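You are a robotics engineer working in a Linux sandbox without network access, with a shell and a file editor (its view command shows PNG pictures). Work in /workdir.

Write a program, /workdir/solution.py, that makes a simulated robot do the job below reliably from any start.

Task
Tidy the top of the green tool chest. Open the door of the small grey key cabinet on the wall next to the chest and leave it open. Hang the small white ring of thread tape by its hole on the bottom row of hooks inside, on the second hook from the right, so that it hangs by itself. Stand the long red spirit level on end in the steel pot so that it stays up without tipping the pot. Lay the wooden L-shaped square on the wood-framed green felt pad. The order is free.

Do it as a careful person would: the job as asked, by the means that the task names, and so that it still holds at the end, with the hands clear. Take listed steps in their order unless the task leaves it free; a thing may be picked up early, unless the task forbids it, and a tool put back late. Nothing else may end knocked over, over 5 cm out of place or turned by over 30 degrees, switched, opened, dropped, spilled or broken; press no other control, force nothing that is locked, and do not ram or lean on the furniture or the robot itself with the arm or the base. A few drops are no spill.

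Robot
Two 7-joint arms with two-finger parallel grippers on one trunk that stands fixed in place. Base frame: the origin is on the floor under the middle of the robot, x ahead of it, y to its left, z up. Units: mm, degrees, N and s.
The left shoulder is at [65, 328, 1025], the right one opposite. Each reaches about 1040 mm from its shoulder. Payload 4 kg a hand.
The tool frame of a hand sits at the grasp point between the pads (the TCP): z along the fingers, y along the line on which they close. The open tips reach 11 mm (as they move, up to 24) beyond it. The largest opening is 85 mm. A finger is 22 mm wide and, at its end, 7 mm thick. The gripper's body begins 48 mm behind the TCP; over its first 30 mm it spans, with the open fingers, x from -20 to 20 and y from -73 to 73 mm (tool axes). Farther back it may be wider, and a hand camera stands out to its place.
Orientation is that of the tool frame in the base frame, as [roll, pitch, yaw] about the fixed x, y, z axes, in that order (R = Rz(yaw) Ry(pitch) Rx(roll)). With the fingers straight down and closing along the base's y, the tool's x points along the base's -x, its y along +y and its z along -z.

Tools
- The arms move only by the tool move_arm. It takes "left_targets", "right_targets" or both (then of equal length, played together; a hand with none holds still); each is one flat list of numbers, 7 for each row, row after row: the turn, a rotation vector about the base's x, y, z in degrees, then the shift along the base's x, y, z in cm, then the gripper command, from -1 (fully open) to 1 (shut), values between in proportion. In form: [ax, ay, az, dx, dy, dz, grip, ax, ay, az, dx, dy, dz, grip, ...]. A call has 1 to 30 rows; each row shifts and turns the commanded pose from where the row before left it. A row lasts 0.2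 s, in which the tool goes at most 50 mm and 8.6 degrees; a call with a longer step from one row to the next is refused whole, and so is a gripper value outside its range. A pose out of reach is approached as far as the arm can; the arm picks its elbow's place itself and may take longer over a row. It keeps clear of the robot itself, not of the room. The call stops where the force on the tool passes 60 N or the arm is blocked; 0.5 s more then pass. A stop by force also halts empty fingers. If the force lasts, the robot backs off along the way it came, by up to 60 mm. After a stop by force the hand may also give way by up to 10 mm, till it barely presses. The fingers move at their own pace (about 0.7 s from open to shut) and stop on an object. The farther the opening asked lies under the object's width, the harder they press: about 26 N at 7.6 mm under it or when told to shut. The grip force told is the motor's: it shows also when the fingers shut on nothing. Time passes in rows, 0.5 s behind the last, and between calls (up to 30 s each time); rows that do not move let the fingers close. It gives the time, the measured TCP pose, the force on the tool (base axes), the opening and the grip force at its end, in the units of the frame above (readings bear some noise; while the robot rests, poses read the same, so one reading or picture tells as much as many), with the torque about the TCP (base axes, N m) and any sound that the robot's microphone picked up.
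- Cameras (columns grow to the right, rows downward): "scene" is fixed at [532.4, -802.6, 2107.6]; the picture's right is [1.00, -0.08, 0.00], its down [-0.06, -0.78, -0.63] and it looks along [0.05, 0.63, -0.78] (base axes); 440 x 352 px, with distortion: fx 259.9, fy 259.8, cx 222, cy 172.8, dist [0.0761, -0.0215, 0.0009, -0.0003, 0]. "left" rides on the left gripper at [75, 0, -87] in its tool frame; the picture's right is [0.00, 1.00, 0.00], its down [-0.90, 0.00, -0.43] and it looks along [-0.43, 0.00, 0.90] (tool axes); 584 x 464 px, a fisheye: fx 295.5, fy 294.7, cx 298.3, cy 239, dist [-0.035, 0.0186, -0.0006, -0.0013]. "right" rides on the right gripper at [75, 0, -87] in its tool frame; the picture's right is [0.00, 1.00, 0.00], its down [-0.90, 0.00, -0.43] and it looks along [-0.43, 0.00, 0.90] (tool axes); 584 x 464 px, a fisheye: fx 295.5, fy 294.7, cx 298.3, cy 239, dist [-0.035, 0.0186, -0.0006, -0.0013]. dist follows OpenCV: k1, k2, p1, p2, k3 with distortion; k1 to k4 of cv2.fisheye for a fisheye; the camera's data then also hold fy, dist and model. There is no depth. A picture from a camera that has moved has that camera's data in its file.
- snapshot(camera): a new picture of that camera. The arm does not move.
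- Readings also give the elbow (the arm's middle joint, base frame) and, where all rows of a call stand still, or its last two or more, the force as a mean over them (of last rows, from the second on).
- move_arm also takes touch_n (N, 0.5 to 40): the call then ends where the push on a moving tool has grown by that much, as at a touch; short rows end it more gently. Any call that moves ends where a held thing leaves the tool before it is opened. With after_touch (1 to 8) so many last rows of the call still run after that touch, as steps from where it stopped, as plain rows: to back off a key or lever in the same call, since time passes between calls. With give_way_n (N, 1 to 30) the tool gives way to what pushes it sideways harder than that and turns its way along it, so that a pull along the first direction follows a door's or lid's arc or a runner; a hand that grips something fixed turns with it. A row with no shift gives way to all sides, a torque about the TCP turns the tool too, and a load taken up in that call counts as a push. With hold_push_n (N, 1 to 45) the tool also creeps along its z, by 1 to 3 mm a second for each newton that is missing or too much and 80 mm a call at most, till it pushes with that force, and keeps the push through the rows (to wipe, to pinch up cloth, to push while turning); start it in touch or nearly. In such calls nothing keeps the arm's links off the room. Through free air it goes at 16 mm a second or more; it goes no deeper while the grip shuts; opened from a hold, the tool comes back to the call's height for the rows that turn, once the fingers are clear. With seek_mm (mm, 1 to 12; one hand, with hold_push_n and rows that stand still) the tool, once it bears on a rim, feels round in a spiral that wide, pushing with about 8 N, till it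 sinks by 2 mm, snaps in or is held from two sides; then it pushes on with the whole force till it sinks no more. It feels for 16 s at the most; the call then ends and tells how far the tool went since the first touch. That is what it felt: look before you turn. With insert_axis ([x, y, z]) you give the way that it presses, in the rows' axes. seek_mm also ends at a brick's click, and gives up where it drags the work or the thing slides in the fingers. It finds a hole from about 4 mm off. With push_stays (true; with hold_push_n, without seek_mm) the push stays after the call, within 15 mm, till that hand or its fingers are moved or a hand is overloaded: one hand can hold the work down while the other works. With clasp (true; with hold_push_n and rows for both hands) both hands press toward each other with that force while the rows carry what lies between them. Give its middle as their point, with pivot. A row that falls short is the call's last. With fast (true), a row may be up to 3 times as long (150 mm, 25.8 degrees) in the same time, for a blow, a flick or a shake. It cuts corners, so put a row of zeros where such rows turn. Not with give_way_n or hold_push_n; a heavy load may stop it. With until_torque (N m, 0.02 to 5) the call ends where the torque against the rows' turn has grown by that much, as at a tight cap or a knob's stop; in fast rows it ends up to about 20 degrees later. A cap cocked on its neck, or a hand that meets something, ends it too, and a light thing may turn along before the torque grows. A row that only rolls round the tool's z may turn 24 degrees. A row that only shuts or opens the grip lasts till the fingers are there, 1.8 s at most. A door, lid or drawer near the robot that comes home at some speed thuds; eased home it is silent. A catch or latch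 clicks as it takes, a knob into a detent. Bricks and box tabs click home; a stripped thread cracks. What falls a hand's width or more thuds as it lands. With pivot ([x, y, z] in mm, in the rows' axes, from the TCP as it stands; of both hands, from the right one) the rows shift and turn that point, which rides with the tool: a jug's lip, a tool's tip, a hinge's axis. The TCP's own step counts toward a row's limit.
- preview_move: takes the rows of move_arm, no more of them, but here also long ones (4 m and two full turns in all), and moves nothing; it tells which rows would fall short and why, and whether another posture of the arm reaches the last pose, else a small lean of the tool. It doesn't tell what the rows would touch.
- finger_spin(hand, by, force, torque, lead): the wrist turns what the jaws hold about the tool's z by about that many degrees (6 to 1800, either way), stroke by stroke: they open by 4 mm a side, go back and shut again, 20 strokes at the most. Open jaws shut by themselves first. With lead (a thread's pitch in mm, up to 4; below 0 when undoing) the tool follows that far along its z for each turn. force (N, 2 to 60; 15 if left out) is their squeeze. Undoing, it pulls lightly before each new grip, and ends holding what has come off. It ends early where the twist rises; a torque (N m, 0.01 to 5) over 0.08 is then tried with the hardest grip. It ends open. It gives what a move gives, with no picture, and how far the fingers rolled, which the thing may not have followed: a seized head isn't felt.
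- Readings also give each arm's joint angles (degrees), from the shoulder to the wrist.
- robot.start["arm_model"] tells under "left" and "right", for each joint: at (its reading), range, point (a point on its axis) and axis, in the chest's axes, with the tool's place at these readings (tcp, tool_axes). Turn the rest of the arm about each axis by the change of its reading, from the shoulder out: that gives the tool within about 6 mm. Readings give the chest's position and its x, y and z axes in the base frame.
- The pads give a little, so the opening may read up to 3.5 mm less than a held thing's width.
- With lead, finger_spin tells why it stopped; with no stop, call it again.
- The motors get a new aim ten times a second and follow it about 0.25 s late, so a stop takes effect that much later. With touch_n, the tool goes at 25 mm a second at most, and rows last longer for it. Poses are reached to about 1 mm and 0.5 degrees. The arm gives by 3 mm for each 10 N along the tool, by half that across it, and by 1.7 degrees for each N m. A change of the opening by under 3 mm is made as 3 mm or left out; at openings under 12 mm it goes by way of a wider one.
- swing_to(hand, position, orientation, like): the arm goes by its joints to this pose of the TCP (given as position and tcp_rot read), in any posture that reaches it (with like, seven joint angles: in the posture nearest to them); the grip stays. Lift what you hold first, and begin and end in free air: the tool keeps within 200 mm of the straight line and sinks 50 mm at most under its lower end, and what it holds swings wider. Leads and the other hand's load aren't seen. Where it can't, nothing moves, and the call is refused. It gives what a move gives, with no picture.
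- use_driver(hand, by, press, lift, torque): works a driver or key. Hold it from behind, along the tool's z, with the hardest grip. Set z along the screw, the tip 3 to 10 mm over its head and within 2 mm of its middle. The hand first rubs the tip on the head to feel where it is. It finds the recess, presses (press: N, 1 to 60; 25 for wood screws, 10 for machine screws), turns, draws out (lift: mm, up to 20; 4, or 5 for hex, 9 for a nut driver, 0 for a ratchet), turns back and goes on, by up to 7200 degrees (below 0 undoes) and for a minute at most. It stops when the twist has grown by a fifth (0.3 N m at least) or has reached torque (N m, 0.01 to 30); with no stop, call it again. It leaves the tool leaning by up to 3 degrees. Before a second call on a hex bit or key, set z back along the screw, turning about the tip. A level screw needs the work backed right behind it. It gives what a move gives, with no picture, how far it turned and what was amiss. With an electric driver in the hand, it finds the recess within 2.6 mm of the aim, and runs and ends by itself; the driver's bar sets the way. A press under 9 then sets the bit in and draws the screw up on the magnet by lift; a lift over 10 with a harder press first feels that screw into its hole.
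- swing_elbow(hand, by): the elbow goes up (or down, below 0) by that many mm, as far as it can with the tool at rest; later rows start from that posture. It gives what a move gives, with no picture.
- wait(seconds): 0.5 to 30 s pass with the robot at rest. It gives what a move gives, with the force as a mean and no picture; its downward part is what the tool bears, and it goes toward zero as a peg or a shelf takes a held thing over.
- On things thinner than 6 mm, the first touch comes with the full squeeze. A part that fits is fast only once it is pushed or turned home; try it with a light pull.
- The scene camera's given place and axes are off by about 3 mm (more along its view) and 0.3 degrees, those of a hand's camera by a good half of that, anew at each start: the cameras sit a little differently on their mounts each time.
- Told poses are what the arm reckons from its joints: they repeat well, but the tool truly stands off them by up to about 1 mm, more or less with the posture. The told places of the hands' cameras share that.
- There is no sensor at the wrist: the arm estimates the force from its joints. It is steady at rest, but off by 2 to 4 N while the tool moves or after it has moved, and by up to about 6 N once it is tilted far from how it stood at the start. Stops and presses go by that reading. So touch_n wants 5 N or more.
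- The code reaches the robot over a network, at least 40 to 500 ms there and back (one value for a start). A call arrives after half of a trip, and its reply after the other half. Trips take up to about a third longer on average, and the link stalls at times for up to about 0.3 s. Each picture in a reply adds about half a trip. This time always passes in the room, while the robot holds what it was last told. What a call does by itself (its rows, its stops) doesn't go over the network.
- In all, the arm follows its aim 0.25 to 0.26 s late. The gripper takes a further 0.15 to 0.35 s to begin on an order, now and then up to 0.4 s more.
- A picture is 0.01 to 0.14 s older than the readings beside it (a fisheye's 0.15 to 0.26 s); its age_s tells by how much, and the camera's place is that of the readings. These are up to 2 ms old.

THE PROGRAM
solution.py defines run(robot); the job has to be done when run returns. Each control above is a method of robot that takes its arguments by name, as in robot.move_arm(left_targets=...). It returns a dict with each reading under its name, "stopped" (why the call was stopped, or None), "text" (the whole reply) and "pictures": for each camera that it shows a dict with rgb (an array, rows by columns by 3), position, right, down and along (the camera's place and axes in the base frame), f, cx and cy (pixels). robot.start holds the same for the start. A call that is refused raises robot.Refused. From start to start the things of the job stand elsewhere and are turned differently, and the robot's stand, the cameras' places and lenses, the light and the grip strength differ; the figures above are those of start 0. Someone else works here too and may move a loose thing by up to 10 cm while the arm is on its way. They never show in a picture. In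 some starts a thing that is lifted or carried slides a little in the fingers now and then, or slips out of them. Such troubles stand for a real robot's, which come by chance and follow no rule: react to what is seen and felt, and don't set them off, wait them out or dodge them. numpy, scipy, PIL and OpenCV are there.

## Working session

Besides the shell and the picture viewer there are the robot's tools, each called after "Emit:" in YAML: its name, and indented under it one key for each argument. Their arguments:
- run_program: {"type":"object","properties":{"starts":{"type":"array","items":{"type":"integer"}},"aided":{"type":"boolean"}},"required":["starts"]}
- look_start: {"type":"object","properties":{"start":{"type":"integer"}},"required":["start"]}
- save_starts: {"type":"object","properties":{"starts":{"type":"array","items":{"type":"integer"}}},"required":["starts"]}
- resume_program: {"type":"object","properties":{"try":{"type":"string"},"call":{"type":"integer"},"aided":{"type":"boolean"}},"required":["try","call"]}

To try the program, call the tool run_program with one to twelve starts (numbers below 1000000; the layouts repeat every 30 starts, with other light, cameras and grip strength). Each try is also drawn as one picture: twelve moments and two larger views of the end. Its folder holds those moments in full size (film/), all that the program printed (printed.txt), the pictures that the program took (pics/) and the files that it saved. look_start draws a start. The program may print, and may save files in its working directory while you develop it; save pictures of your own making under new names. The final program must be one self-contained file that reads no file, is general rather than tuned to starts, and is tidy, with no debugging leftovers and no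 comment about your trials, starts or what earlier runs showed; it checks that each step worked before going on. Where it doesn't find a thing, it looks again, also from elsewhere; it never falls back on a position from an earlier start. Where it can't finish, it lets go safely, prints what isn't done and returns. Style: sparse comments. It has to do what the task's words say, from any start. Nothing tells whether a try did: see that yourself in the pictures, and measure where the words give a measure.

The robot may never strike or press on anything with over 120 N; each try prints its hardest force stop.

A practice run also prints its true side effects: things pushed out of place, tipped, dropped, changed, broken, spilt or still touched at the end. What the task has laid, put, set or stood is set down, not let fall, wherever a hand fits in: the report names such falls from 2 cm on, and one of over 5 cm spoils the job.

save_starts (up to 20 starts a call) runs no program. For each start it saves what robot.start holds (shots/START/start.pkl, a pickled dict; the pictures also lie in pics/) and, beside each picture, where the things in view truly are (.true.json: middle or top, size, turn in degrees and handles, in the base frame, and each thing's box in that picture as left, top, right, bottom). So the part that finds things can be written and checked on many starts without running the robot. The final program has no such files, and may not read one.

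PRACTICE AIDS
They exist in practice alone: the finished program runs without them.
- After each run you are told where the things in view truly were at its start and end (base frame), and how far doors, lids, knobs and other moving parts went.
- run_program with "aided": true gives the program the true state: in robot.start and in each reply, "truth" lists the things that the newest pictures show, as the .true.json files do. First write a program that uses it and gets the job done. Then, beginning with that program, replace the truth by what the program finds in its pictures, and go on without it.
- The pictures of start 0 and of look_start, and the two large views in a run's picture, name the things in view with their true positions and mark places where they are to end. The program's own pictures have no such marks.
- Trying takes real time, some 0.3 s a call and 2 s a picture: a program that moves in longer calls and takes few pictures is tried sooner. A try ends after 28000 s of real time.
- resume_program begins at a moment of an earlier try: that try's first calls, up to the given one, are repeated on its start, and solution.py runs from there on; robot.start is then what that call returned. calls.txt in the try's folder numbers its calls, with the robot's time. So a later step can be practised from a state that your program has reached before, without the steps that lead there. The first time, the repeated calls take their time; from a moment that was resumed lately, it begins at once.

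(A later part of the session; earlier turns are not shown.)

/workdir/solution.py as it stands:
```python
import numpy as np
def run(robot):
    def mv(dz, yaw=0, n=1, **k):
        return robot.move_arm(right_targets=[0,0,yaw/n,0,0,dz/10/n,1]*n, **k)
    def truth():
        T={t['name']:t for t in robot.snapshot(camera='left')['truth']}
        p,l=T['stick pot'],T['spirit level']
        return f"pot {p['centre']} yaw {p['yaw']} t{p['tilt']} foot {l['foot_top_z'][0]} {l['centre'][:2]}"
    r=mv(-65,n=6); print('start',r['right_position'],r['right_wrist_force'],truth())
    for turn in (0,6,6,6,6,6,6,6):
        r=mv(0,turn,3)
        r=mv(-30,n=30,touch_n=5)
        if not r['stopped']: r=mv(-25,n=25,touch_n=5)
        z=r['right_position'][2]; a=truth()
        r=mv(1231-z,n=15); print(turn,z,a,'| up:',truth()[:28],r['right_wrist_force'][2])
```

```bash
cd /workdir; cat src/f_scene.py
```

```text
class Thing:
    """A loose thing: how it looks, where it was last seen, and how it sits in the hand while it is held."""

    def __init__(self, name, shape, likeness, yaws, least, balls=(), swivel=0, rests=(np.eye(3),)):
        self.name, self.shape, self.likeness, self.yaws, self.least = name, shape, likeness, yaws, least
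        self.balls, self.swivel, self.rests = np.array(balls, float), swivel, rests
        self.pose = self.grip = self.grasp = self.rest = None
        self.sure = self.placed = False

    @property
    def floor(self):
        """The height of what it lies on: the mat or the pad."""
        raised = apply(self.pose, self.shape.edges[:, 0])[:, 2].min() > MAT + PAD_HEIGHT / 2
        return MAT + PAD_HEIGHT * (raised and self.shape is not POT)

    def balls_at(self, T):
        return np.column_stack([apply(T, self.balls[:, :3]), self.balls[:, 3]])

    def accepts(self, found):
        return found.share > 0.7 and found.count >= self.least


def loose_things():
    bar = [(x, y, 0, 15) for x in np.linspace(-213, 213, 19) for y in (-14, 14)]
    wall = [(x, y, z, 10) for x, y in circle(26, 10) for z in (-55, -20, 20, 55)]
    legs = [(a, -45, 0, 17) for a in np.linspace(-48, 48, 7)] + [(-45, a, 0, 17) for a in np.linspace(-30, 48, 6)]
    ring = [(x, y, 0, 10) for x, y in circle(18.5, 10)]
    return [Thing("level", LEVEL, red, np.arange(0, 180, 2), 45, bar, 6, [turn([1, 0, 0], a) for a in (90, 0, 180, 270)]),
            Thing("pot", POT, steel_line, [0], 28, wall),
            Thing("pad", PAD, wood, np.arange(0, 180, 4), 55),
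            Thing("square", SQUARE, wood, np.arange(0, 360, 5), 60, legs, 3),
            Thing("tape", TAPE, white, [0], 35, ring, 1.5)]


class Scene(Mover):
    """Keeps track of the chest, the key cabinet and the loose things by looking at them."""

    def __init__(self, robot):
        super().__init__(robot)
        self.things = loose_things()
        self.level, self.pot, self.pad, self.square, self.tape = self.things
        self.chest = self.cabinet = self.door = None
        for arm in self.arms:
            view = View(robot.start["pictures"][arm.name])
            found = fit(FINGERS, arm.tcp, [view], (5, 5, 5, 0, 0, 0), axes=arm.tcp[:3, :3], spans=(7, 5, 3, 2, 1, 1))
            if found.share > 0.5:
                arm.lens_error = apply(inv(arm.tcp), found.pose[:3, 3])

    def view(self, picture, arm=None):
        view = View(picture, self.solids["trunk"])
        for each in self.arms:
            balls = each.balls(loaded=False)
            view.blockers += ball_solids(balls[:len(LINKS) - 2] if each is arm else balls)
        if arm:
            view.blockers += hand_solids(arm.tcp, arm.opening)
            view.eye -= arm.tcp[:3, :3] @ arm.lens_error
        return view

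    def picture(self, arm):
        self.read(self.robot.wait(seconds=0.5))
        return self.view(self.robot.snapshot(camera=arm.name)["pictures"][arm.name], arm)

    def hiding(self, *but):
        """The solids of the things, which may hide others."""
        return [solid for thing in self.things if thing.pose is not None and thing not in but
                for solid in thing.shape.solids(thing.pose)]

    def put(self, thing, T, sure=True):
        thing.pose, thing.sure = T, sure
        self.solids[thing.name] = [] if T is None or thing.grip is not None else thing.shape.solids(T)

    def set_chest(self, T):
        self.chest = T
        body, *rim = CHEST.solids(T)
        self.solids["mat"] = [body]
        self.solids["chest"] = rim + [Solid(T, *box) for box in CHEST_HANDLES]
        self.solids["room"] = [Solid(T, *box) for box in SURROUNDINGS]
        self.set_cabinet(T @ pose(p=CABINET_FROM_CHEST))

    def set_cabinet(self, T):
        self.cabinet = T
        hooks = [Solid(T, (41, 69), (y - 2, y + 2), (z - 21, z + 2)) for z in RAILS for y in HOOKS]
        self.solids["hook"] = [hooks.pop(TARGET_HOOK)]
        self.solids["case"] = hooks + [Solid(T, *box) for box in CASE_WALLS + [((68, 80), (-298, 0), (-178, 180))]]
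        self.work_zones = [Solid(T, (-360, 80), (-450, 110), (-280, 300)),
                           Solid(self.chest, (-400, 470), (-240, 380), (-100, 700))]
        self.set_door(self.door)

    def leaf_pose(self, angle):
        return self.cabinet @ flat_pose(0, 0, 0, -angle)

    def door_solids(self, angle):
        T = self.leaf_pose(angle)
        return {"leaf": LEAF.solids(T) + [Solid(T, *LOCK_BOX)], "knob": [Solid(T, *KNOB_BOX)]}

    def set_door(self, angle):
        self.door = angle
        self.solids.update(self.door_solids(angle or 0))
        self.solids["door doubt"] = [Solid(self.cabinet, (-70, 80), (-330, 30), (-210, 210))] if angle is None else []

    def plan_look(self, target, eyes, arms=None, above=14, rolls=(0, 35, -35, 75, -75), wanted=None):
        """A plan to bring a free hand's camera to one of the (place, cost) with a clear view of the target."""
        wanted = np.atleast_2d(target if wanted is None else wanted)
        strokes = []
        for arm in arms or [arm for arm in self.arms if not arm.load]:
            space = self.present_space(arm)
            walls = self.solids["leaf"] + self.solids["room"]
            if space.other is not None:
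                walls = walls + ball_solids(self.other(arm).balls(loaded=False))
            for eye, cost in eyes:
                if any(solid.blocks(eye, wanted, 10).any() for solid in walls):
                    continue
                for roll in rolls:
                    R = tool_axes(target - eye, UP) @ turn(UP, roll) @ turn([0, 1, 0], CAMERA_PITCH - above)
                    T = pose(R, eye - R @ CAMERA)
                    strokes.append(Stroke(arm, T, [(T, space)], cost + abs(roll) / 5 + 15 * arm.settled))
        return best_strokes(strokes)

    def look(self, target, eyes, **options):
        """The view from one of the eyes, or None if no hand gets there."""
        plan = self.plan_look(target, eyes, **options)
        return plan and self.picture(self.travel(plan))

    def chest_views(self):
        """One view after another of the chest's top, from its middle, from either end and from closer by."""
        for x, y, reach in ((0, 0, 500), (200, 60, 380), (-190, 60, 380), (170, -90, 330), (-170, -90, 330), (0, 110, 330)):
            eyes = [(apply(self.chest, (x + dx, y + dy, reach + dz)), (abs(dx) + dy - 130) / 12 + abs(dz) / 8)
                    for dx in (0, -90, 90) for dy in (130, 220, 320) for dz in (0, -70)]
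            view = self.look(apply(self.chest, (x, y, 0)), eyes, above=17)
            if view:
                yield view

    def survey(self):
        pictures = self.robot.start["pictures"]
        views = [self.view(pictures["scene"])] + [self.view(pictures[arm.name], arm) for arm in self.arms]
        chest, sure = find_chest(views)
        for arm in sorted(self.arms, key=lambda a: np.linalg.norm(a.tcp[:3, 3] - chest[:3, 3])):
            if not sure:
                self.move(arm, pose(turn([0, 1, 0], -35) @ arm.tcp[:3, :3], arm.tcp[:3, 3] + [0, 0, 130]))
                views.append(self.picture(arm))
                chest, sure = find_chest(views)
        if not sure:
            raise Trouble("the tool chest was not found")
        self.set_chest(chest)
        self.solids["clutter"] = [Solid(chest, (-345, 345), (-235, 235), (0, 140))]
        views = []
        for view in self.chest_views():
            views.append(view)
            self.set_chest(fit(CHEST, self.chest, views, (15, 15, 0, 0, 0, 2), self.hiding(), spans=(25, 15, 8, 5, 3)).pose)
            if all([thing.sure or self.search(thing, views) for thing in self.things]):
                break
        self.solids["clutter"] = find_clutter(self.chest, views, self.hiding())

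    def search(self, thing, views):
        pad = self.solids.get("pad", []) if thing in (self.square, self.tape) else []
        found = find_on_chest(thing, self.chest, views, self.hiding(thing), pad)
        if thing.accepts(found):
            self.put(thing, found.pose)
        return thing.accepts(found)

    def sighting(self, thing, view):
        """True if the view shows the thing, wherever; False if it is missing from its place; else None."""
        if thing.pose is None:
            return self.search(thing, [view])
        others = self.hiding(thing)
        found = fit(thing.shape, thing.pose, [view], (10, 10, 0, 0, 0, 5 * (len(thing.yaws) > 1)), others)
        if thing.accepts(found) or found.share > 0.8 and found.count > thing.least / 2:
            self.put(thing, found.pose)
            return True
        missing = found.share < 0.4 and len(thing.shape.showing(thing.pose, view, others)[0]) >= thing.least
        if (missing or not thing.sure) and self.search(thing, [view]):
            return True
        return False if missing else None

    def update(self, view):
        """Follows the things that lie on the chest."""
        return {thing: self.sighting(thing, view) for thing in self.things if not thing.placed and thing.grip is None}

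    def confirm(self, view, thing, mm, strict=True):
        """Makes sure that the thing lies where it was last seen; unless strict, that nothing speaks against it."""
        before = thing.pose
        seen = self.update(view)[thing]
        if seen is False or strict and not seen:
            thing.sure = False
            raise Trouble(f"the {thing.name} does not show where it was")
        if not close(before, thing.pose, mm, 10):
            raise Trouble(f"the {thing.name} has moved")

    def locate(self, thing):
        """Looks for the thing unless its place is known."""
        views = []
        spots = self.chest_views()
        while not thing.sure:
            views.append(next(spots, None))
            if views[-1] is None:
                raise Trouble(f"the {thing.name} was not found")
            if not self.update(views[-1])[thing] and len(views) > 1:
                self.search(thing, views)

    def cabinet_views(self):
        """One view after another of the key cabinet's front."""
        for y, z in ((-170, 20), (-260, -60), (-90, 90)):
            eyes = [(apply(self.cabinet, (x, y + dy, z + dz)), abs(x + 370) / 10 + abs(dy) / 8 + abs(dz) / 10)
                    for x in (-370, -440, -310) for dy in (0, -70, 70) for dz in (0, -80)]
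            view = self.look(apply(self.cabinet, (-15, -150, 0)), eyes, above=15)
            if view:
                yield view

    def find_cabinet(self):
        views = []
        for view in self.cabinet_views():
            views.append(view)
            found = max((fit(SHUT_CABINET, self.cabinet @ pose(p=(0, y, z)), views, (12, 20, 20, 0, 0, 0.4),
                             axes=self.cabinet[:3, :3], spans=(25, 15, 8, 5, 3, 2))
                         for y in range(-120, 121, 40) for z in (-40, 0, 40)), key=lambda f: f.merit)
            if found.share > 0.5 and found.count > 50:
                self.door = 0
                return self.set_cabinet(found.pose)
        raise Trouble("the key cabinet was not found")

    def measure_door(self, view):
        """The door's angle as the view shows it, or None."""
        fits = []
        for angle in range(0, 110, 3):
            _, _, offsets, strong = find_edges(LEAF, self.leaf_pose(angle), view, self.solids["room"], 8)
            fits.append((strong * np.exp(-(offsets / 4) ** 2)).sum() ** 2 / (len(strong) + 1))
        T = self.leaf_pose(3 * int(np.argmax(fits)))
        found = fit(LEAF, T, [view], (1, 1, 1, 0, 0, 5), spans=(10, 6, 4, 3))
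        if found.share > 0.55 and found.count > 35:
            return -gap(self.cabinet, found.pose)[1][2]
        return None

    def measure_hooks(self, view):
        found = fit(HOOK_RAILS, self.cabinet, [view], (4, 4, 3, 0, 0, 0.3), self.hiding() + self.solids["leaf"],
                    self.cabinet[:3, :3], (7, 5, 3, 2, 1.5, 1))
        good = found.share > 0.55 and found.count > 60
        if good:
            self.set_cabinet(found.pose)
        return good
```

```bash
cd /workdir; cat src/g_handling.py
```

```text
# A way to hold a thing: its pose in the tool frame, a sideways lean of the hand, and the width gripped.
Grasp = namedtuple("Grasp", "grip lean width cost")


def grasp_at(thing, point, heading, tilt, width, cost, lean=0, rise=2):
    """A grasp with the tips `rise` over the thing's foot; the fingers tilt toward the heading and close across it."""
    R = turn(UP, heading) @ turn([0, 1, 0], -tilt) @ np.diag([1.0, -1, -1])
    side = -1 if tilt < 0 else 1
    corner = R @ [-11 * side, 0, finger_reach(width)]
    lowest = np.r_[point[:2], thing.floor + rise] - turn(UP, heading)[:, 0] * side * 11 * (1 - abs(tilt) / 45)
    return Grasp(inv(pose(R, lowest - corner)) @ thing.pose, lean, width, cost)


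def heading_of(direction):
    return np.degrees(np.arctan2(direction[1], direction[0]))


def clear_width(width):
    return min(width + 32, OPEN)


class Handler(Scene):
    """Picks things up and sets them down."""

    pot_home = None

    def read(self, reply):
        stopped = super().read(reply)
        for arm in self.arms:
            if arm.load and arm.opening < arm.load.grasp.width - 9:
                thing = self.unload(arm)
                self.put(thing, thing.pose if thing is self.pot else None, sure=False)
                raise Trouble(f"the {thing.name} slipped out of the fingers")
        return stopped

    def unload(self, arm):
        thing, arm.load = arm.load, None
        thing.grip = None
        self.put(thing, thing.pose)
        return thing

    @contextmanager
    def supposing(self, **changed):
        solids, self.solids = self.solids, {**self.solids, **changed}
        yield
        self.solids = solids

    def room_for(self, thing, poses):
        """The least free space round the thing at each of the poses on the mat."""
        others = [solid for name, group in self.solids.items() if name not in ("mat", thing.name) for solid in group]
        return spare(np.array([thing.balls_at(T)[:, :3] for T in poses]), thing.balls[:, 3], others)

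    def pick_stroke(self, arm, thing, grasp):
        T = thing.pose @ inv(grasp.grip)
        T = pose(turn(np.cross(T[:3, 1], UP), grasp.lean) @ T[:3, :3], T[:3, 3] + UP * abs(grasp.lean) / 4)
        ground = ["mat", "pad"] if thing.floor > MAT else ["mat"]
        opened = self.space(arm, clear_width(grasp.width), touch=ground)
        load = thing.balls_at(inv(T) @ thing.pose) - [0, 0, 0, 3]
        shut = self.space(arm, grasp.width, load, ground, **{thing.name: []})
        above = shifted(T, 75 * unit(UP - T[:3, 2]))
        return Stroke(arm, above, [(T, opened), (shifted(T, 20 * UP), shut), (above, shut)], grasp.cost, grasp=grasp)

    def plan_pick(self, thing, groups, onward, bound=np.inf):
        """The pick that costs least with its best onward stroke, and that cost. Each group's grasps share a sequel."""
        picks = [best_strokes([self.pick_stroke(arm, thing, grasp) for grasp in group])
                 for arm in self.arms if not arm.load for group in groups]
        best = None
        for pick in sorted(filter(None, picks), key=lambda plan: plan.cost):
            if pick.cost + 20 > bound:
                break
            grasp = pick.stroke.grasp
            with self.supposing(**{thing.name: []}):
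                sequel = best_strokes(onward(pick.stroke.arm, grasp.grip, grasp.width), pick.last, CARRY_COST)
            total = pick.cost + (sequel.cost if sequel else REGRASP_COST)
            if total < bound:
                best, bound = pick, total
        return best, bound

    def seize(self, thing, plan, stroke):
        """Goes to the thing, looks at it again and shuts the fingers on it; gives the rest of the stroke."""
        arm, grasp = plan.stroke.arm, plan.stroke.grasp
        self.grip(arm, clear_width(grasp.width))
        self.travel(plan)
        self.confirm(self.picture(arm), thing, 20)
        above, at, *rest = stroke(arm, thing, grasp).check()
        with self.or_back_to(arm, above):
            self.move(arm, above)
            self.move(arm, at, touch_n=10)
            self.confirm(self.picture(arm), thing, 6, strict=False)
            self.grip(arm, 0)
            if abs(arm.opening - grasp.width + 1.5) > 5:
                self.grip(arm, clear_width(grasp.width))
                raise Trouble(f"the fingers missed the {thing.name}")
        arm.load, thing.grasp, thing.grip = thing, grasp, grasp.grip
        thing.rest = shifted(thing.pose, (MAT - thing.floor) * UP)
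        self.put(thing, thing.pose)
        return rest

    def take(self, thing, grasps, onward):
        """The arm that holds the thing, after picking it up if need be."""
        if thing.grip is not None:
            return next(arm for arm in self.arms if arm.load is thing)
        self.locate(thing)
        plan, cost = self.plan_pick(thing, grasps(), onward)
        if cost > 65 and self.make_room(thing, grasps(), onward, cost):
            self.locate(thing)
            plan, cost = self.plan_pick(thing, grasps(), onward)
        if not plan:
            raise Trouble(f"no hand reaches the {thing.name}")
        arm = plan.stroke.arm
        self.move(arm, *self.seize(thing, plan, self.pick_stroke), mm=10)
        self.measure_grip(arm, self.picture(arm))
        return arm

    def make_room(self, thing, groups, onward, cost):
        """Slides the pot aside if that makes it much easier to handle the thing; tells whether it did."""
        pot = self.pot
        if self.level.placed or not pot.sure:
            return False
        with self.supposing(pot=[]):
            free, least = self.plan_pick(thing, groups, onward, cost - 20)
        home = pot.pose[:3, 3] if self.pot_home is None else self.pot_home
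        plan, bound = None, cost - 12
        for radius, extra in ((38, 0), (80, 15), (120, 20))[:1 if thing is self.level else 3]:
            for x, y in circle(radius, 12):
                goal = pose(p=home + [x, y, 0])
                room = self.room_for(pot, [pot.pose] + between(pot.pose, goal, 10, 360))
                if free and bound > least + extra + 5 and room[-1] > 8 and room.min() > min(room[0] - 1, 6):
                    with self.supposing(pot=POT.solids(goal)):
                        better, total = self.plan_pick(thing, groups, onward, bound - extra)
                    if better and (slide := self.plan_slide(goal[:3, 3])):
                        plan, bound = slide, total + extra
        if plan:
            self.pot_home = home
            self.slide_pot(plan)
        return bool(plan)

    def slide_stroke(self, arm, pot, grasp, goal):
        """Takes the pot by its top and moves it, barely lifted, to the goal."""
        pick = self.pick_stroke(arm, pot, grasp)
        (at, opened), (_, shut), _ = pick.legs
        by = goal - pot.pose[:3, 3]
        after = self.space(arm, OPEN, pot=POT.solids(pose(p=goal)))
        legs = [(at, opened), (shifted(at, 7 * UP), shut), (shifted(at, by + 7 * UP), shut), (shifted(at, by), shut),
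                (shifted(pick.first, by), after)]
        return Stroke(arm, pick.first, legs, grasp.cost, grasp=grasp, goal=goal)

    def plan_slide(self, goal):
        grasps = [grasp_at(self.pot, self.pot.pose[:3, 3], heading, tilt, 70, tilt / 2, rise=104)
                  for heading in range(0, 360, 30) for tilt in (0, 15, 30)]
        return best_strokes([self.slide_stroke(arm, self.pot, grasp, goal)
                             for arm in self.arms if not arm.load for grasp in grasps])

    def slide_pot(self, plan):
        arm, pot = plan.stroke.arm, self.pot
        lifted, over, at, back = self.seize(pot, plan, partial(self.slide_stroke, goal=plan.stroke.goal))
        try:
            self.move(arm, lifted, over, mm=5)
            self.lower(arm, at)
        finally:
            if arm.load:
                self.unload(arm)
            self.put(pot, pose(p=np.r_[pot.pose[:2, 3], pot.rest[2, 3]]))
            self.grip(arm, OPEN)
            self.follow(arm, shifted(arm.tcp, gap(at, back)[0]), mm=12)
        self.confirm(self.picture(arm), pot, 20)

    def return_pot(self):
        if self.pot_home is not None and not self.level.placed:
            self.locate(self.pot)
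            away = self.pot.pose[:3, 3] - self.pot_home
            if np.linalg.norm(away) > 45:
                plan = self.plan_slide(self.pot_home + 15 * unit(away))
                if not plan:
                    raise Trouble("the pot can't be put back")
                self.slide_pot(plan)

    def measure_grip(self, arm, view):
        """Finds how the load sits in the fingers, between which it can slide and swivel."""
        thing = arm.load

        def attempt(grip, shift=(0, 0, 0), swivel=0):
            T = arm.tcp @ pose(turn([0, 1, 0], swivel), shift) @ grip
            return fit(thing.shape, T, [view], (6, 0, 6, 0, thing.swivel, 0), axes=arm.tcp[:3, :3], spans=(8, 5, 3, 2, 1.5))

        found = attempt(thing.grip)
        if found.share < 0.7:
            found = max([found] + [attempt(thing.grip, (x, 0, z), swivel * thing.swivel) for x in (-14, 0, 14)
                                   for z in (-10, 0, 10) for swivel in (-3, 0, 3)], key=lambda f: f.merit)
        if found.share < 0.45 or found.count < 20:
            raise Trouble(f"the {thing.name} can't be made out in the hand")
        thing.pose, thing.grip = found.pose, inv(arm.tcp) @ found.pose

    def carry(self, arm, onward):
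        """Takes the load to the beginning of the best onward stroke."""
        thing = arm.load
        plan = best_strokes(onward(arm, thing.grip, thing.grasp.width), weight=CARRY_COST)
        if not plan:
            self.set_aside(arm)
            raise Trouble(f"the {thing.name} has to be taken another way")
        self.travel(plan)
        return plan.stroke

    def place_stroke(self, arm, thing, grip, width, T, reach, touch, cost=0.0, **notes):
        """Comes down with the thing from `reach` away to T, lets go and draws back."""
        at = T @ inv(grip)
        loaded = self.space(arm, width, thing.balls_at(grip), touch)
        opened = self.space(arm, clear_width(width), touch=touch)
        back = shifted(at, reach * unit(UP - at[:3, 2]))
        return Stroke(arm, back, [(shifted(at, 25 * UP), loaded), (at, loaded), (back, opened)], cost, **notes)

    def lower(self, arm, at):
        """Goes down until the load bears, which is expected at the given pose."""
        if arm.tcp[2, 3] > at[2, 3] + 12:
            self.move(arm, shifted(at, 9 * UP), touch_n=9)
        for _ in range(3):
            touched = self.follow(arm, shifted(at, -10 * UP), mm=1, touch_n=5)
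            if arm.tcp[2, 3] < at[2, 3] + 3:
                break
        if not touched or not close(arm.tcp, at, 9):
            raise Trouble(f"the {arm.load.name} did not come to bear")

    def release(self, arm, back, width=None):
        thing = self.unload(arm)
        self.grip(arm, width or clear_width(thing.grasp.width))
        self.move(arm, back, mm=12)

    def set_aside(self, arm):
        """Puts the load down on a free part of the mat, at worst where it was taken from."""
        thing = arm.load
        places = [pose(turn(UP, yaw) @ thing.rest[:3, :3], (x, y, thing.rest[2, 3])) for yaw in range(0, 360, 30)
                  for x, y, _ in grid_points(self.chest, (-240, 241), (-120, 161), 0, 40).reshape(-1, 3)]
        options = [(T, max(40 - room, 0) + self.rng.uniform(0, 40))
                   for T, room in zip(places, self.room_for(thing, places)) if room > 8] + [(thing.rest, 80)]
        plan = best_strokes([self.place_stroke(arm, thing, thing.grip, thing.grasp.width, T, 80, ["mat"], cost)
                             for T, cost in options])
        if not plan:
            raise Trouble(f"there is no room to put the {thing.name} down")
        self.travel(plan)
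        _, above, at, back = plan.stroke.check()
        with self.or_back_to(arm, above):
            self.move(arm, above)
            self.lower(arm, at)
        self.release(arm, back)
        thing.sure = False
```

```bash
cd /workdir; cat src/h_job.py; cat dev/log.py; cat dev/build.sh
```

```text
class Job(Handler):
    def door_strokes(self, arm, goal, cost):
        """Ways to take the knob between level pads, in which it can swivel, and to lead it round to the goal."""
        angles = np.linspace(self.door, goal, int(abs(goal - self.door) / 5) + 2)
        spaces = [self.space(arm, 34, touch=["knob"], **self.door_solids(angle)) for angle in angles]
        before, after = (self.space(arm, 62, touch=["knob"], **self.door_solids(angle)) for angle in angles[[0, -1]])
        for first_slant, last_slant, side in product((0, -15, 20, 40), (45, 25, 65), (1, -1)):
            arc = [self.leaf_pose(angle) @ pose(turn(UP, slant) @ tool_axes([1, 0, 0], [0, side, 0]), KNOB) @ pose(p=-9 * UP)
                   for angle, slant in zip(angles, np.linspace(first_slant, last_slant, len(angles)))]
            legs = [(arc[0], before), *zip(arc[1:], spaces[1:]), (arc[-1] @ pose(p=-70 * UP), after)]
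            yield Stroke(arm, arc[0] @ pose(p=-70 * UP), legs, cost + abs(first_slant) / 5 + abs(last_slant - 40) / 5)

    def pull_door(self):
        plan = best_strokes([stroke for arm in self.arms for goal, cost in ((98, 0), (88, 20))
                             for stroke in self.door_strokes(arm, goal, cost)])
        if not plan:
            raise Trouble("no hand can lead the door round")
        arm = plan.stroke.arm
        self.grip(arm, 62)
        self.travel(plan)
        before, at, *arc, _ = plan.stroke.check()
        try:
            self.move(arm, before)
            self.move(arm, at, touch_n=10)
            self.grip(arm, 0)
            if abs(arm.opening - 33) > 6:
                raise Trouble("the fingers missed the knob")
            self.follow(arm, *arc, mm=12)
        finally:
            knob = apply(inv(self.cabinet) @ arm.tcp, 9 * UP)
            if arm.opening > 20:
                self.set_door(max((heading_of(KNOB) - heading_of(knob) + 180) % 360 - 180, 0))
            self.grip(arm, 62)
            self.follow(arm, arm.tcp @ pose(p=-70 * UP), mm=15)

    def open_door(self):
        if self.door is None:
            self.find_cabinet()
        if self.door < 80:
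            self.pull_door()
        for view in self.cabinet_views():
            angle = self.measure_door(view)
            if angle is not None:
                self.set_door(angle)
                if angle < 80:
                    raise Trouble("the door is not wide open")
                if self.measure_hooks(view):
                    return
        raise Trouble("the open cabinet can't be made out")

    def tape_grasps(self):
        return [[grasp_at(self.tape, self.tape.pose[:3, 3], heading, tilt, 54, cost) for heading in range(0, 360, 6)]
                for tilt, cost in ((35, 0), (28, 2), (42, 3), (20, 5), (10, 9), (48, 8), (53, 12))]

    def hang_stroke(self, arm, grip, width, R):
        """Leads the ring, turned by R, level over the hook's tip, lowers it, and draws the open fingers back."""
        y, z = HOOKS[TARGET_HOOK], RAILS[0]
        first, near, over, down = (self.cabinet @ pose(R, (x, y, z + dz)) @ inv(grip)
                                   for x, dz in ((-45, -15), (18, -15), (53, -15), (53, -21)))
        loaded = self.space(arm, width, self.tape.balls_at(grip), ["hook"])
        opened = self.space(arm, 66, touch=["hook"])
        return Stroke(arm, first, [(near, loaded), (over, loaded), (down, loaded), (first, opened)], turned=R)

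    def hang_strokes(self, arm, grip, width):
        facing = turn([0, 1, 0], -90) @ turn(UP, -heading_of(grip[2, :3] + 1e-6))
        return [self.hang_stroke(arm, grip, width, turn([1, 0, 0], roll) @ facing) for roll in range(0, 360, 20)]

    def hang_tape(self):
        tape = self.tape
        if not self.door or self.door < 80:
            raise Trouble("the door is not open")
        arm = self.take(tape, self.tape_grasps, self.hang_strokes)
        R = self.carry(arm, self.hang_strokes).turned
        for _ in range(4):
            grip = tape.grip
            view = self.picture(arm)
            self.measure_grip(arm, view)
            self.measure_hooks(view)
            first, near, over, down, _ = self.hang_stroke(arm, tape.grip, 54, R).check()
            if close(arm.tcp, near, 2.5, 3):
                break
            self.move(arm, near, mm=12)
        with self.or_back_to(arm, near, first):
            self.move(arm, near, over, mm=3, touch_n=6)
        self.follow(arm, down, mm=1, touch_n=6)
        self.release(arm, shifted(arm.tcp, gap(over, first)[0]), 66)
        tape.placed = True
        self.check_tape(self.picture(arm))

    def check_tape(self, view):
        tape = self.tape
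        hanging = self.cabinet @ pose(turn([0, 1, 0], -90), (54, HOOKS[TARGET_HOOK], RAILS[0] - 24))
        found = fit(TAPE, hanging, [view], (6, 5, 5, 0, 12, 12), axes=self.cabinet[:3, :3])
        tape.placed = found.share > 0.5 and found.count >= tape.least and close(found.pose, hanging, 14)
        self.put(tape, found.pose if tape.placed else None, tape.placed)
        if not tape.placed:
            raise Trouble("the tape does not hang on its hook")

    def square_grasps(self):
        T = self.square.pose
        groups = []
        for along, across in ((0, 1), (1, 0)):
            for way, tilt, out in product((1, -1), (0, 20, 35, 45, 55, -20, -35), (-10, 15, 40)):
                point = T[:3, 3] + T[:3, along] * out - T[:3, across] * 45
                groups.append([grasp_at(self.square, point, heading_of(way * T[:3, along]), tilt, 30,
                                        abs(tilt - 15) / 5 + (out + 10) / 4)])
        return groups

    def lay_stroke(self, arm, grip, width, yaw, side):
        """Lays the square in the middle of the pad or toward one end; any overhang costs."""
        corners = SQUARE.edges[:, 0] @ turn(UP, yaw).T
        (x, y, _), (length, breadth, _) = -(corners.min(0) + corners.max(0)) / 2, np.ptp(corners, axis=0)
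        T = self.pad.pose @ flat_pose(x + side * max(85 - length / 2, 0), y, PAD_HEIGHT, yaw)
        return self.place_stroke(arm, self.square, grip, width, T, 120, ["pad"],
                                 12 * abs(side) + 3 * max(breadth - 121, 0), way=(yaw, side))

    def lay_strokes(self, arm, grip, width):
        yaws = (-20, -10, 0, 15, 30, 45, 60, 75, 90, 100, 110)
        return [self.lay_stroke(arm, grip, width, yaw + half, side)
                for yaw, half, side in product(yaws, (0, 180), (0, 1, -1)) if not (side and 15 < yaw < 75)]

    def lay_square(self):
        square, pad = self.square, self.pad
        self.locate(pad)
        arm = self.take(square, self.square_grasps, self.lay_strokes)
        way = self.carry(arm, self.lay_strokes).way
        for strict, mm in ((True, 20), (False, 8)):
            view = self.picture(arm)
            self.measure_grip(arm, view)
            self.confirm(view, pad, mm, strict)
            _, above, at, back = self.lay_stroke(arm, square.grip, 30, *way).check()
            self.move(arm, above)
        with self.or_back_to(arm, above):
            self.lower(arm, at)
        self.release(arm, back)
        self.check_square(self.picture(arm))

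    def check_square(self, view):
        square = self.square
        found = fit(SQUARE, square.pose, [view], (8, 8, 3, 2, 2, 5), self.hiding(square, self.pad))
        seen = found.share > 0.45 and found.count > 40
        self.put(square, found.pose if seen else square.pose, seen)
        x, y, z = np.abs(apply(inv(self.pad.pose) @ square.pose, SQUARE.edges[:, 0])).max(0)
        square.placed = seen and self.sighting(self.pad, view) is not False and x < 98 and y < 82 and z < 33
        if not square.placed:
            raise Trouble("the square does not lie on the pad")

    def level_grasps(self):
        T = self.level.pose
        on_edge = abs(T[2, 1]) > 0.7
        spots = [(0, 22)] if on_edge else [(42, 52), (-42, 52)]
        return [[grasp_at(self.level, apply(T, (x, 0, 0)), heading_of(way * T[:3, 0]), tilt, width,
                          abs(tilt) / 3 + 2 * abs(lean), lean) for lean in (0, 6, -6, 12, -12, 18, -18)]
                for (x, width), way, tilt in product(spots, (1, -1), (0, 14, -14, -28))]

    def stand_stroke(self, arm, grip, width, R):
        """Lowers the level, turned by R, into the pot. Its flat side should face the other arm, which watches."""
        at = pose(R, np.r_[self.pot.pose[:2, 3], MAT + POT_FLOOR + 225]) @ inv(grip)
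        loaded = self.space(arm, width, self.level.balls_at(grip), ["pot", "mat"])
        opened = self.space(arm, OPEN)
        slant = 1 - abs(unit(self.other(arm).kin.shoulder - self.pot.pose[:3, 3]) @ R[:, 2])
        return Stroke(arm, shifted(at, (130 - POT_FLOOR + 22) * UP), [(at, loaded), (at @ pose(p=-110 * UP), opened)],
                      50 * slant, turned=R)

    def stand_strokes(self, arm, grip, width):
        return [self.stand_stroke(arm, grip, width, turn(UP, yaw) @ turn([0, 1, 0], end))
                for yaw in range(0, 360, 20) for end in (90, -90)]

    def watch_pot(self, arm):
        """Brings the free hand's camera to where it sees the pot's mouth and the flat of the level above it."""
        mouth = apply(self.pot.pose, 65 * UP)
        flat = self.level.pose[:3, 2]
        eyes = []
        for heading, rise, distance in product(range(0, 360, 20), (25, 40), (300, 400, 520, 650)):
            way = turn(UP, heading) @ turn([0, 1, 0], -rise)[:, 0]
            slant = 1 - abs(turn(UP, heading)[:, 0] @ flat)
            eyes.append((mouth + distance * way, 120 * slant + (distance - 300) / 10 + (40 - rise) / 3))
        plan = self.plan_look(mouth + 90 * UP, eyes, [self.other(arm)], above=17, rolls=(0, 30, -30),
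                              wanted=[mouth, mouth + 60 * UP])
        if not plan:
            raise Trouble("the free hand can't get a view of the pot")
        watcher = self.travel(plan)
        watcher.settled = True
        return watcher

    def stand_level(self):
        level, pot = self.level, self.pot
        self.locate(pot)
        arm = self.take(level, self.level_grasps, self.stand_strokes)
        R = self.carry(arm, self.stand_strokes).turned
        watcher = self.watch_pot(arm)
        for _ in range(5):
            view = self.picture(watcher)
            self.measure_grip(arm, view)
            self.confirm(view, pot, 40)
            above, at, back = self.stand_stroke(arm, level.grip, level.grasp.width, R).check()
            foot = apply(level.grip, -225 * np.sign(R[2, 0]) * np.eye(3)[0])
            if np.linalg.norm(apply(arm.tcp, foot) - apply(above, foot)) < 1.8 and close(arm.tcp, above, 8, 1):
                break
            self.move(arm, above, mm=12, degrees=2)
        with self.or_back_to(arm, above):
            self.move(arm, shifted(above, -12 * UP), mm=8)
            if self.follow(arm, shifted(above, -36 * UP), mm=1.5, touch_n=6):
                raise Trouble("the level met the pot's rim")
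            self.lower(arm, at)
        self.release(arm, back, OPEN)
        level.placed = True
        self.check_level(self.picture(watcher))

    def check_level(self, view):
        level, pot = self.level, self.pot
        found = fit(POT, pot.pose, [view], (6, 6, 0.5, 0, 0, 0), self.hiding(pot))
        upright = found.share > 0.5
        starts = [pose(turn(level.pose[:3, 1], a) @ level.pose[:3, :3], level.pose[:3, 3]) for a in (0, 5, -5)]
        found = max((fit(LEVEL, T, [view], (12, 12, 2, 5, 5, 5), self.hiding(level), spans=(30, 15, 8, 5, 3)) for T in starts),
                    key=lambda f: f.merit)
        level.placed = upright and found.share > 0.5 and found.count >= level.least and abs(found.pose[2, 0]) > 0.96
        self.put(level, found.pose if level.placed else level.pose, level.placed)
        if not level.placed:
            raise Trouble("the level does not stand in the pot")

    def attempt(self, step, tries):
        for _ in range(tries):
            try:
                step()
                return True
            except (Trouble, self.robot.Refused) as trouble:
                print(f"{step.__name__}: {trouble}")
        return False

    def free_hands(self):
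        for arm in self.arms:
            if arm.load:
                self.set_aside(arm)

    def run(self):
        steps = {"open the key cabinet": self.open_door, "hang up the tape": self.hang_tape,
                 "lay the square on the pad": self.lay_square, "stand the level in the pot": self.stand_level}
        if self.attempt(self.survey, 2):
            for name in 2 * list(steps):
                if name in steps and self.attempt(steps[name], 4):
                    del steps[name]
                self.attempt(self.free_hands, 3)
                self.attempt(self.return_pot, 3)
        print("Not done: " + "; ".join(steps) if steps else "The job is done.")


def run(robot):
    Job(robot).run()


# ---- dev logging (not part of the final program) ----
import sys as _sys, time as _time, pickle as _pickle
np.set_printoptions(precision=1, suppress=True, linewidth=200)
_T = [0.0, 0, 0]; _J = []; _last = {}
def _log(*a):
    with open("log.txt", "a") as f:
        print(f"[{_T[0]:5.1f} c{_T[1]}]", *a, file=f)
def _who(d=2):
    f = _sys._getframe(d); out = []
    while f and len(out) < 3:
        n = f.f_code.co_name
        if n not in ("w", "<genexpr>", "attempt", "run", "rows", "follow", "move", "swing", "drive", "look", "travel", "<lambda>"): out.append(n)
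        f = f.f_back
    return "<".join(out[:2])
class _Robot:
    def __init__(s, r): s._r = r; s.start = r.start; s.Refused = r.Refused; s.job = None
    def truth(s, things, cam):
        names = {'thread tape':'tape','spirit level':'level','stick pot':'pot','clamping square':'square','felted display panel':'pad'}
        for t in things:
            if t["name"] in names:
                n = names[t["name"]]; th = getattr(_J[0], n); c = np.array(t["centre"])
                held = [a for a in _J[0].arms if a.load is th]
                if held: _log("    TRUE held", n, "in tool", apply(inv(held[0].tcp), c), c, t["yaw"], t["tilt"])
                elif np.linalg.norm(c - _last.get(n, c * 0)) > 1.5: _log("    TRUE", n, c, t.get("yaw"), t.get("tilt"))
                _last[n] = c
        with open("views.pkl", "ab") as f:
            _pickle.dump(dict(call=_T[1], cam=cam, truth=things, arms={a.name: dict(tcp=a.tcp, q=a.q, opening=a.opening, lens=a.lens_error, load=a.load and a.load.name, grip=a.load and a.load.grip, nominal=a.load and a.load.grasp.grip) for a in _J[0].arms}), f)
    def __getattr__(s, name):
        fn = getattr(s._r, name)
        def w(**k):
            try: rep = fn(**k)
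            except s._r.Refused as e:
                _log("REFUSED", name, str(e)[:200], np.array(k.get("like", []))); raise
            _T[1] += 1; _T[0] = rep.get("t", _T[0])
            if name == "move_arm":
                h = "left" if "left_targets" in k else "right"; rows = np.reshape(k[h + "_targets"], (-1, 7))
                _log("  mv", h[0], _who(), len(rows), rows[:, 3:6].sum(0) * 10, "p", np.array(rep[h + "_position"]), "F", np.array(rep[h + "_wrist_force"]), "o", rep[h + "_opening"], rep["stopped"] or "")
            elif name == "swing_to":
                h = k["hand"]; d = np.abs(np.array(rep[h + "_joint angles"]) - k["like"]).max()
                _log("  sw", h[0], np.round(k["like"]).astype(int), f"off {d:.0f} elbow {np.linalg.norm(_K(h).chain(k['like'])[0][0, 3] - _K(h).chain(rep[h + '_joint angles'])[0][0, 3]):.0f}", "o", rep[h + "_opening"], rep["stopped"] or "")
            elif name == "snapshot":
                _log("  PIC", _T[1], k["camera"], _who())
                if "truth" in rep: s.truth(rep["truth"], k["camera"])
            return rep
        return w
def _wrap(cls, name, after):
    fn = getattr(cls, name)
    def w(self, *a, **k):
        r = fn(self, *a, **k); after(self, r, *a, **k); return r
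    setattr(cls, name, w)
def _pose(T): return "None" if T is None else f"{T[:3,3]} {roll_pitch_yaw(T[:3,:3])}"
_fit = fit; _names = {id(v): k for k, v in list(globals().items()) if isinstance(v, Shape)}
def fit(shape, T, *a, **k):
    r = _fit(shape, T, *a, **k); who = _who()
    if not who.startswith("find_") and r.count and _sys._getframe(2).f_code.co_name != "<listcomp>" and not (who.startswith("sighting") and r.share > .8 and close(T, r.pose, 3, 2)):
        d, rv = gap(T, r.pose); _log("    fit", _names.get(id(shape)), who, f"{r.share:.2f} {r.count}", "d", d, rv)
    return r
_travel = Mover.travel
def travel(self, plan):
    g = getattr(plan.stroke, "grasp", None)
    _log("PLAN", _who(), plan.stroke.arm.name, f"{plan.cost:.0f}", _pose(plan.stroke.first), "" if g is None else f"tilt {np.degrees(np.arccos(-plan.stroke.first[2,2])):.0f} lean {g.lean}")
    return _travel(self, plan)
Mover.travel = travel
_wrap(Scene, "search", lambda s, r, t, v: _log("  search", t.name, r and _pose(t.pose)))
_wrap(Scene, "set_cabinet", lambda s, r, T: _log("  cabinet", _pose(T)))
_wrap(Scene, "measure_door", lambda s, r, v: _log("  door", r))
_wrap(Handler, "measure_grip", lambda s, r, a, *x, **k: _log("  grip", a.load.name, _pose(a.load.grip)))
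_K = lambda h: _J[0].arms[h == 'right'].kin
_wrap(Scene, '__init__', lambda s, r, *a: _J.append(s))
_print = print
def print(*a, **k):
    _print(*a, **k)
    if "file" not in k: _log("PRINT", *a)
_run = run
def run(robot):
    _run(_Robot(robot))
    _log("cpu", _time.process_time())
#!/bin/bash
# build.sh [extra files]: src + extras -> solution.py
cd /workdir; cat src/*.py "$@" > solution.py; python3 -c "import solution" && wc -l solution.py
```

```bash
cd /workdir; ls runs | tail -8; cat dev/lg.sh; dev/lg.sh 017_start19 150 330 | cut -c1-170 | head -120
```

```text
015_start27
015_start4
016_start4
017_start19
017_start2
017_start3
017_start8
018_start8
#!/bin/bash
# lg.sh run [from] [to]: compact log (no swings; only the first of a series of in-hand fits)
sed 's/stopped in row \([0-9]*\) (\([a-z]*\) hand): the force on the tool changed by as much as was asked[^)]*/TOUCH\1/; s/<<module>//' /workdir/runs/$1/log.txt | grep -v ' 0.00 0 d' | awk -v a=${2:-0} -v b=${3:-99999} -v sw=${4:-0} '{t=substr($0,2,index($0," c")-2)+0; m=($0~/measure_grip/); if(t>=a&&t<=b&&!(m&&pm)&&(sw||$0!~/ sw /))print; pm=m}' | sed 's/  */ /g' | cut -c1-165
[150.2 c58] mv l release<hang_tape 9 [ 0.3 -98.1 -0.2] p [ 469. 727.9 1368.8] F [ 1.2 0. -0.7] o 66.4 
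[151.5 c60] PIC 60 left picture<hang_tape
[151.5 c60] TRUE tape [ 470. 842. 1373.] 169.0 83
[151.5 c60] fit TAPE check_tape<hang_tape 1.00 76 d [-1.6 -3.5 1.1] [-3.4 0. -1.1]
[154.9 c61] mv l grip<seize 3 [0. 0. 0.] p [ 469.1 728.3 1368.8] F [ 1.1 0. -0.8] o 62.4 
[154.9 c61] PLAN seize<take left 21 [ 657.1 194.2 1051.2] [-180. -55. -0.8] tilt 55 lean 0
[161.9 c65] PIC 65 left picture<seize
[163.4 c66] mv l seize<take 1 [ 0. -0.1 -0.3] p [ 657.1 194.4 1051.5] F [ 1.7 -0.5 -1.5] o 62.4 
[167.2 c67] mv l seize<take 4 [ 34.6 -0.6 -66.8] p [691.5 193.9 984.2] F [ 1.6 0.1 -0.1] o 62.4 
[168.5 c69] PIC 69 left picture<seize
[168.5 c69] fit PAD sighting<update 0.79 11 d [-0.2 0.7 0. ] [ 0. 0. -0.3]
[171.2 c70] mv l grip<seize 3 [0. 0. 0.] p [692.2 193.3 984.2] F [1.6 0.1 0.2] o 30.0 
[173.9 c71] mv l take<lay_square 9 [-35.1 1. 67. ] p [ 655.7 194.4 1051.8] F [ 0.8 -0.6 -2.9] o 30.0 
[175.1 c73] PIC 73 left picture<take
[175.1 c73] TRUE held square in tool [-12.6 -45. 9.2] [ 657. 240. 1036.] 89.0 0
[175.1 c73] fit SQUARE measure_grip<take 1.00 66 d [-0.8 0. 0.9] [-0. -0. -0.]
[175.1 c73] grip square [-12.3 -45. 8.6] [-125. 0. -90.]
[175.1 c73] PLAN carry<lay_square left 20 [ 897.9 560.8 1108.4] [180. -55. 13.2] 
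[181.9 c77] PIC 77 left picture<lay_square
[181.9 c77] TRUE held square in tool [-11.9 -45.5 8.8] [ 888. 605. 1093.] 103.0 0
[181.9 c77] fit SQUARE measure_grip<lay_square 0.98 65 d [-0. -0. 0.1] [-0. 0.1 -0. ]
[181.9 c77] grip square [-12.2 -45. 8.5] [-124.9 0. -90. ]
[181.9 c77] PRINT lay_square: the pad does not show where it was
[181.9 c77] PLAN chest_views<locate right 42 [ 556.1 207.5 1155.3] [180. -43.9 0.2] 
[194.7 c83] PIC 83 right picture<chest_views
[194.7 c83] TRUE held square in tool [-12. -45.2 8.9] [ 888. 605. 1093.] 103.0 0
[194.7 c83] PLAN carry<lay_square left 8 [ 898. 562.9 1108.3] [180. -55.1 12.9] 
[203.4 c88] PIC 88 left picture<lay_square
[203.4 c88] TRUE held square in tool [-11.7 -45.3 9. ] [ 888. 607. 1093.] 103.0 0
[203.4 c88] fit SQUARE measure_grip<lay_square 0.97 64 d [ 0.1 0. -0.1] [-0. 0.1 -0. ]
[203.4 c88] grip square [-12.3 -45. 8.7] [-124.8 0. -90. ]
[203.4 c88] PRINT lay_square: the pad does not show where it was
[203.4 c88] PLAN chest_views<locate right 35 [ 549.8 117.3 1225.1] [-180. -40.5 22.5] 
[213.3 c92] PIC 92 right picture<chest_views
[213.3 c92] TRUE held square in tool [-11.7 -45.3 9. ] [ 888. 607. 1093.] 103.0 0
[213.3 c92] PLAN carry<lay_square left 8 [ 898.2 563.8 1108.4] [-180. -55.2 12.9] 
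[224.0 c98] PIC 98 left picture<lay_square
[224.0 c98] TRUE held square in tool [-12.3 -45.4 9. ] [ 888. 608. 1093.] 103.0 0
[224.0 c98] fit SQUARE measure_grip<lay_square 0.95 63 d [ 0.2 0. -0.3] [-0. 0.1 -0. ]
[224.0 c98] grip square [-12.4 -45. 9. ] [-124.7 0. -90. ]
[224.0 c98] PRINT lay_square: the pad does not show where it was
[224.0 c98] PLAN chest_views<locate right 34 [ 549.8 117.3 1225.1] [-180. -40.5 22.5] 
[232.1 c103] PIC 103 right picture<chest_views
[232.1 c103] TRUE held square in tool [-12.2 -45.4 8.9] [ 888. 608. 1093.] 103.0 0
[232.1 c103] PLAN carry<lay_square left 8 [ 898. 563.8 1108.6] [-180. -55.3 13. ] 
[241.6 c108] PIC 108 left picture<lay_square
[241.6 c108] TRUE held square in tool [-12.2 -45.4 8.9] [ 888. 608. 1093.] 103.0 0
[241.6 c108] fit SQUARE measure_grip<lay_square 0.95 63 d [ 0. 0. -0.] [ 0. -0. 0.]
[241.6 c108] grip square [-12.4 -45. 9. ] [-124.7 0. -90. ]
[241.6 c108] PRINT lay_square: the pad does not show where it was
[241.6 c108] PLAN set_aside<free_hands left 101 [ 655.1 194.3 1055. ] [180. -55.3 -0.7] 
[248.5 c111] mv l set_aside<free_hands 3 [ 37.3 -0.1 -45.3] p [ 692.5 194. 1010.1] F [ 0.2 -0.2 -2.2] o 30.0 
[249.9 c112] mv l lower<set_aside 1 [ -0.2 -0.2 -17. ] p [692.4 193.8 992.9] F [ 1.1 0.7 -2.3] o 30.0 
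[253.3 c113] mv l lower<set_aside 19 [ -0.1 0. -18.8] p [692.2 193.7 984. ] F [ 1.5 -0.2 0.4] o 30.0 TOUCH13
[255.3 c114] mv l grip<release 3 [0. 0. 0.] p [692.2 193.7 984. ] F [ 1.3 0.2 -0.7] o 61.9 
[257.5 c115] mv l release<set_aside 7 [-37.1 0.6 71. ] p [ 654.8 194.9 1055. ] F [ 2.6 1. -1.7] o 61.9 
[260.9 c116] mv l grip<seize 3 [0. 0. 0.] p [ 655. 194.8 1054.5] F [ 2.3 1.1 -1.8] o 54.0 
[260.9 c116] PLAN seize<take left 70 [ 797.5 307. 1065. ] [-162. 0. -90.] tilt 18 lean -18
[269.4 c120] PIC 120 left picture<seize
[269.4 c120] TRUE square [693. 239. 969.] 89.0 0
[269.4 c120] search pad False
[271.4 c121] mv l seize<take 1 [ 0.8 -0.1 -0. ] p [ 798.6 306.8 1064.8] F [-0.1 1.8 -1.8] o 54.0 
[275.2 c122] mv l seize<take 3 [ 11.2 -0.3 -73.9] p [808.8 306. 990.6] F [ 0.1 0.6 -1.1] o 54.0 
[276.4 c124] PIC 124 left picture<seize
[276.4 c124] search pad False
[276.4 c124] fit SQUARE sighting<update 0.63 34 d [-4.3 -0.3 0. ] [-0. 0. 0.4]
[279.4 c125] mv l grip<seize 3 [0. 0. 0.] p [808.9 306.5 991.8] F [-0.4 0.4 1.2] o 22.1 
[281.8 c126] mv l take<stand_level 8 [-10.9 -0. 73.2] p [ 798. 307.3 1064.6] F [ 0.8 0.3 -5.4] o 22.1 
[283.1 c128] PIC 128 left picture<take
[283.1 c128] TRUE held level in tool [ 1.9 -0.4 4.5] [ 800. 305. 1060.] 90.0 18
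[283.1 c128] fit LEVEL measure_grip<take 1.00 34 d [ 1.5 1.1 -4.5] [0.8 0. 0.3]
[283.1 c128] grip level [-1.1 -0. 5.1] [ -90. 0.8 -180. ]
[283.1 c128] PLAN carry<stand_level left 26 [ 680.3 401.2 1338.1] [ -0. -89.2 130. ] 
[301.4 c133] PRINT stand_level: the left arm was stopped on its way (stopped (left hand): the arm was blocked; the commanded pose is now the measured one)
[301.4 c133] PLAN carry<stand_level left 7 [ 680.3 401.2 1338.1] [ -0. -89.2 130. ] 
[303.1 c134] PRINT stand_level: the left arm was stopped on its way (stopped (left hand): the arm was blocked (forearm on something outside); the commanded pose is n
[303.1 c134] PLAN carry<stand_level left 8 [ 680.3 401.2 1338.1] [ -0. -89.2 130. ] 
[304.6 c135] PRINT stand_level: the left arm was stopped on its way (stopped (left hand): the arm was blocked (forearm on something outside); the commanded pose is n
[304.6 c135] PLAN carry<stand_level left 8 [ 680.3 401.2 1338.1] [ -0. -89.2 130. ] 
[306.4 c136] PRINT stand_level: the left arm was stopped on its way (stopped (left hand): the arm was blocked (forearm on something outside); the commanded pose is n
[306.4 c136] PRINT free_hands: there is no room to put the level down
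[306.4 c136] PRINT free_hands: there is no room to put the level down
[306.4 c136] PRINT free_hands: there is no room to put the level down
[306.4 c136] PRINT free_hands: there is no room to put the level down
[306.4 c136] PRINT free_hands: there is no room to put the level down
[306.4 c136] PRINT free_hands: there is no room to put the level down
[306.4 c136] PRINT free_hands: there is no room to put the level down
[306.4 c136] PRINT free_hands: there is no room to put the level down
[306.4 c136] PRINT free_hands: there is no room to put the level down
[306.4 c136] PLAN chest_views<locate right 33 [ 549.8 117.3 1225.1] [-180. -40.5 22.5] 
[315.9 c141] PIC 141 right picture<chest_views
[315.9 c141] TRUE held level in tool [1.1 0.2 3.7] [ 753. 241. 1314.] 99.0 86
[320.0 c142] mv r grip<seize 3 [0. 0. 0.] p [ 550.3 117.2 1224.9] F [ 1.6 -0.4 -1.2] o 62.4 
[320.0 c142] PLAN seize<take right 18 [ 664.2 197.2 1055.9] [180. -45. -0.4] tilt 45 lean 0
[324.3 c145] PIC 145 right picture<seize
[324.3 c145] TRUE held level in tool [1.1 0.2 3.7] [ 753. 241. 1314.] 99.0 86
[325.9 c146] mv r seize<take 1 [-0.5 -1.3 0.6] p [ 663.6 195.4 1056.1] F [-0.2 2.6 -0.4] o 62.4 
```

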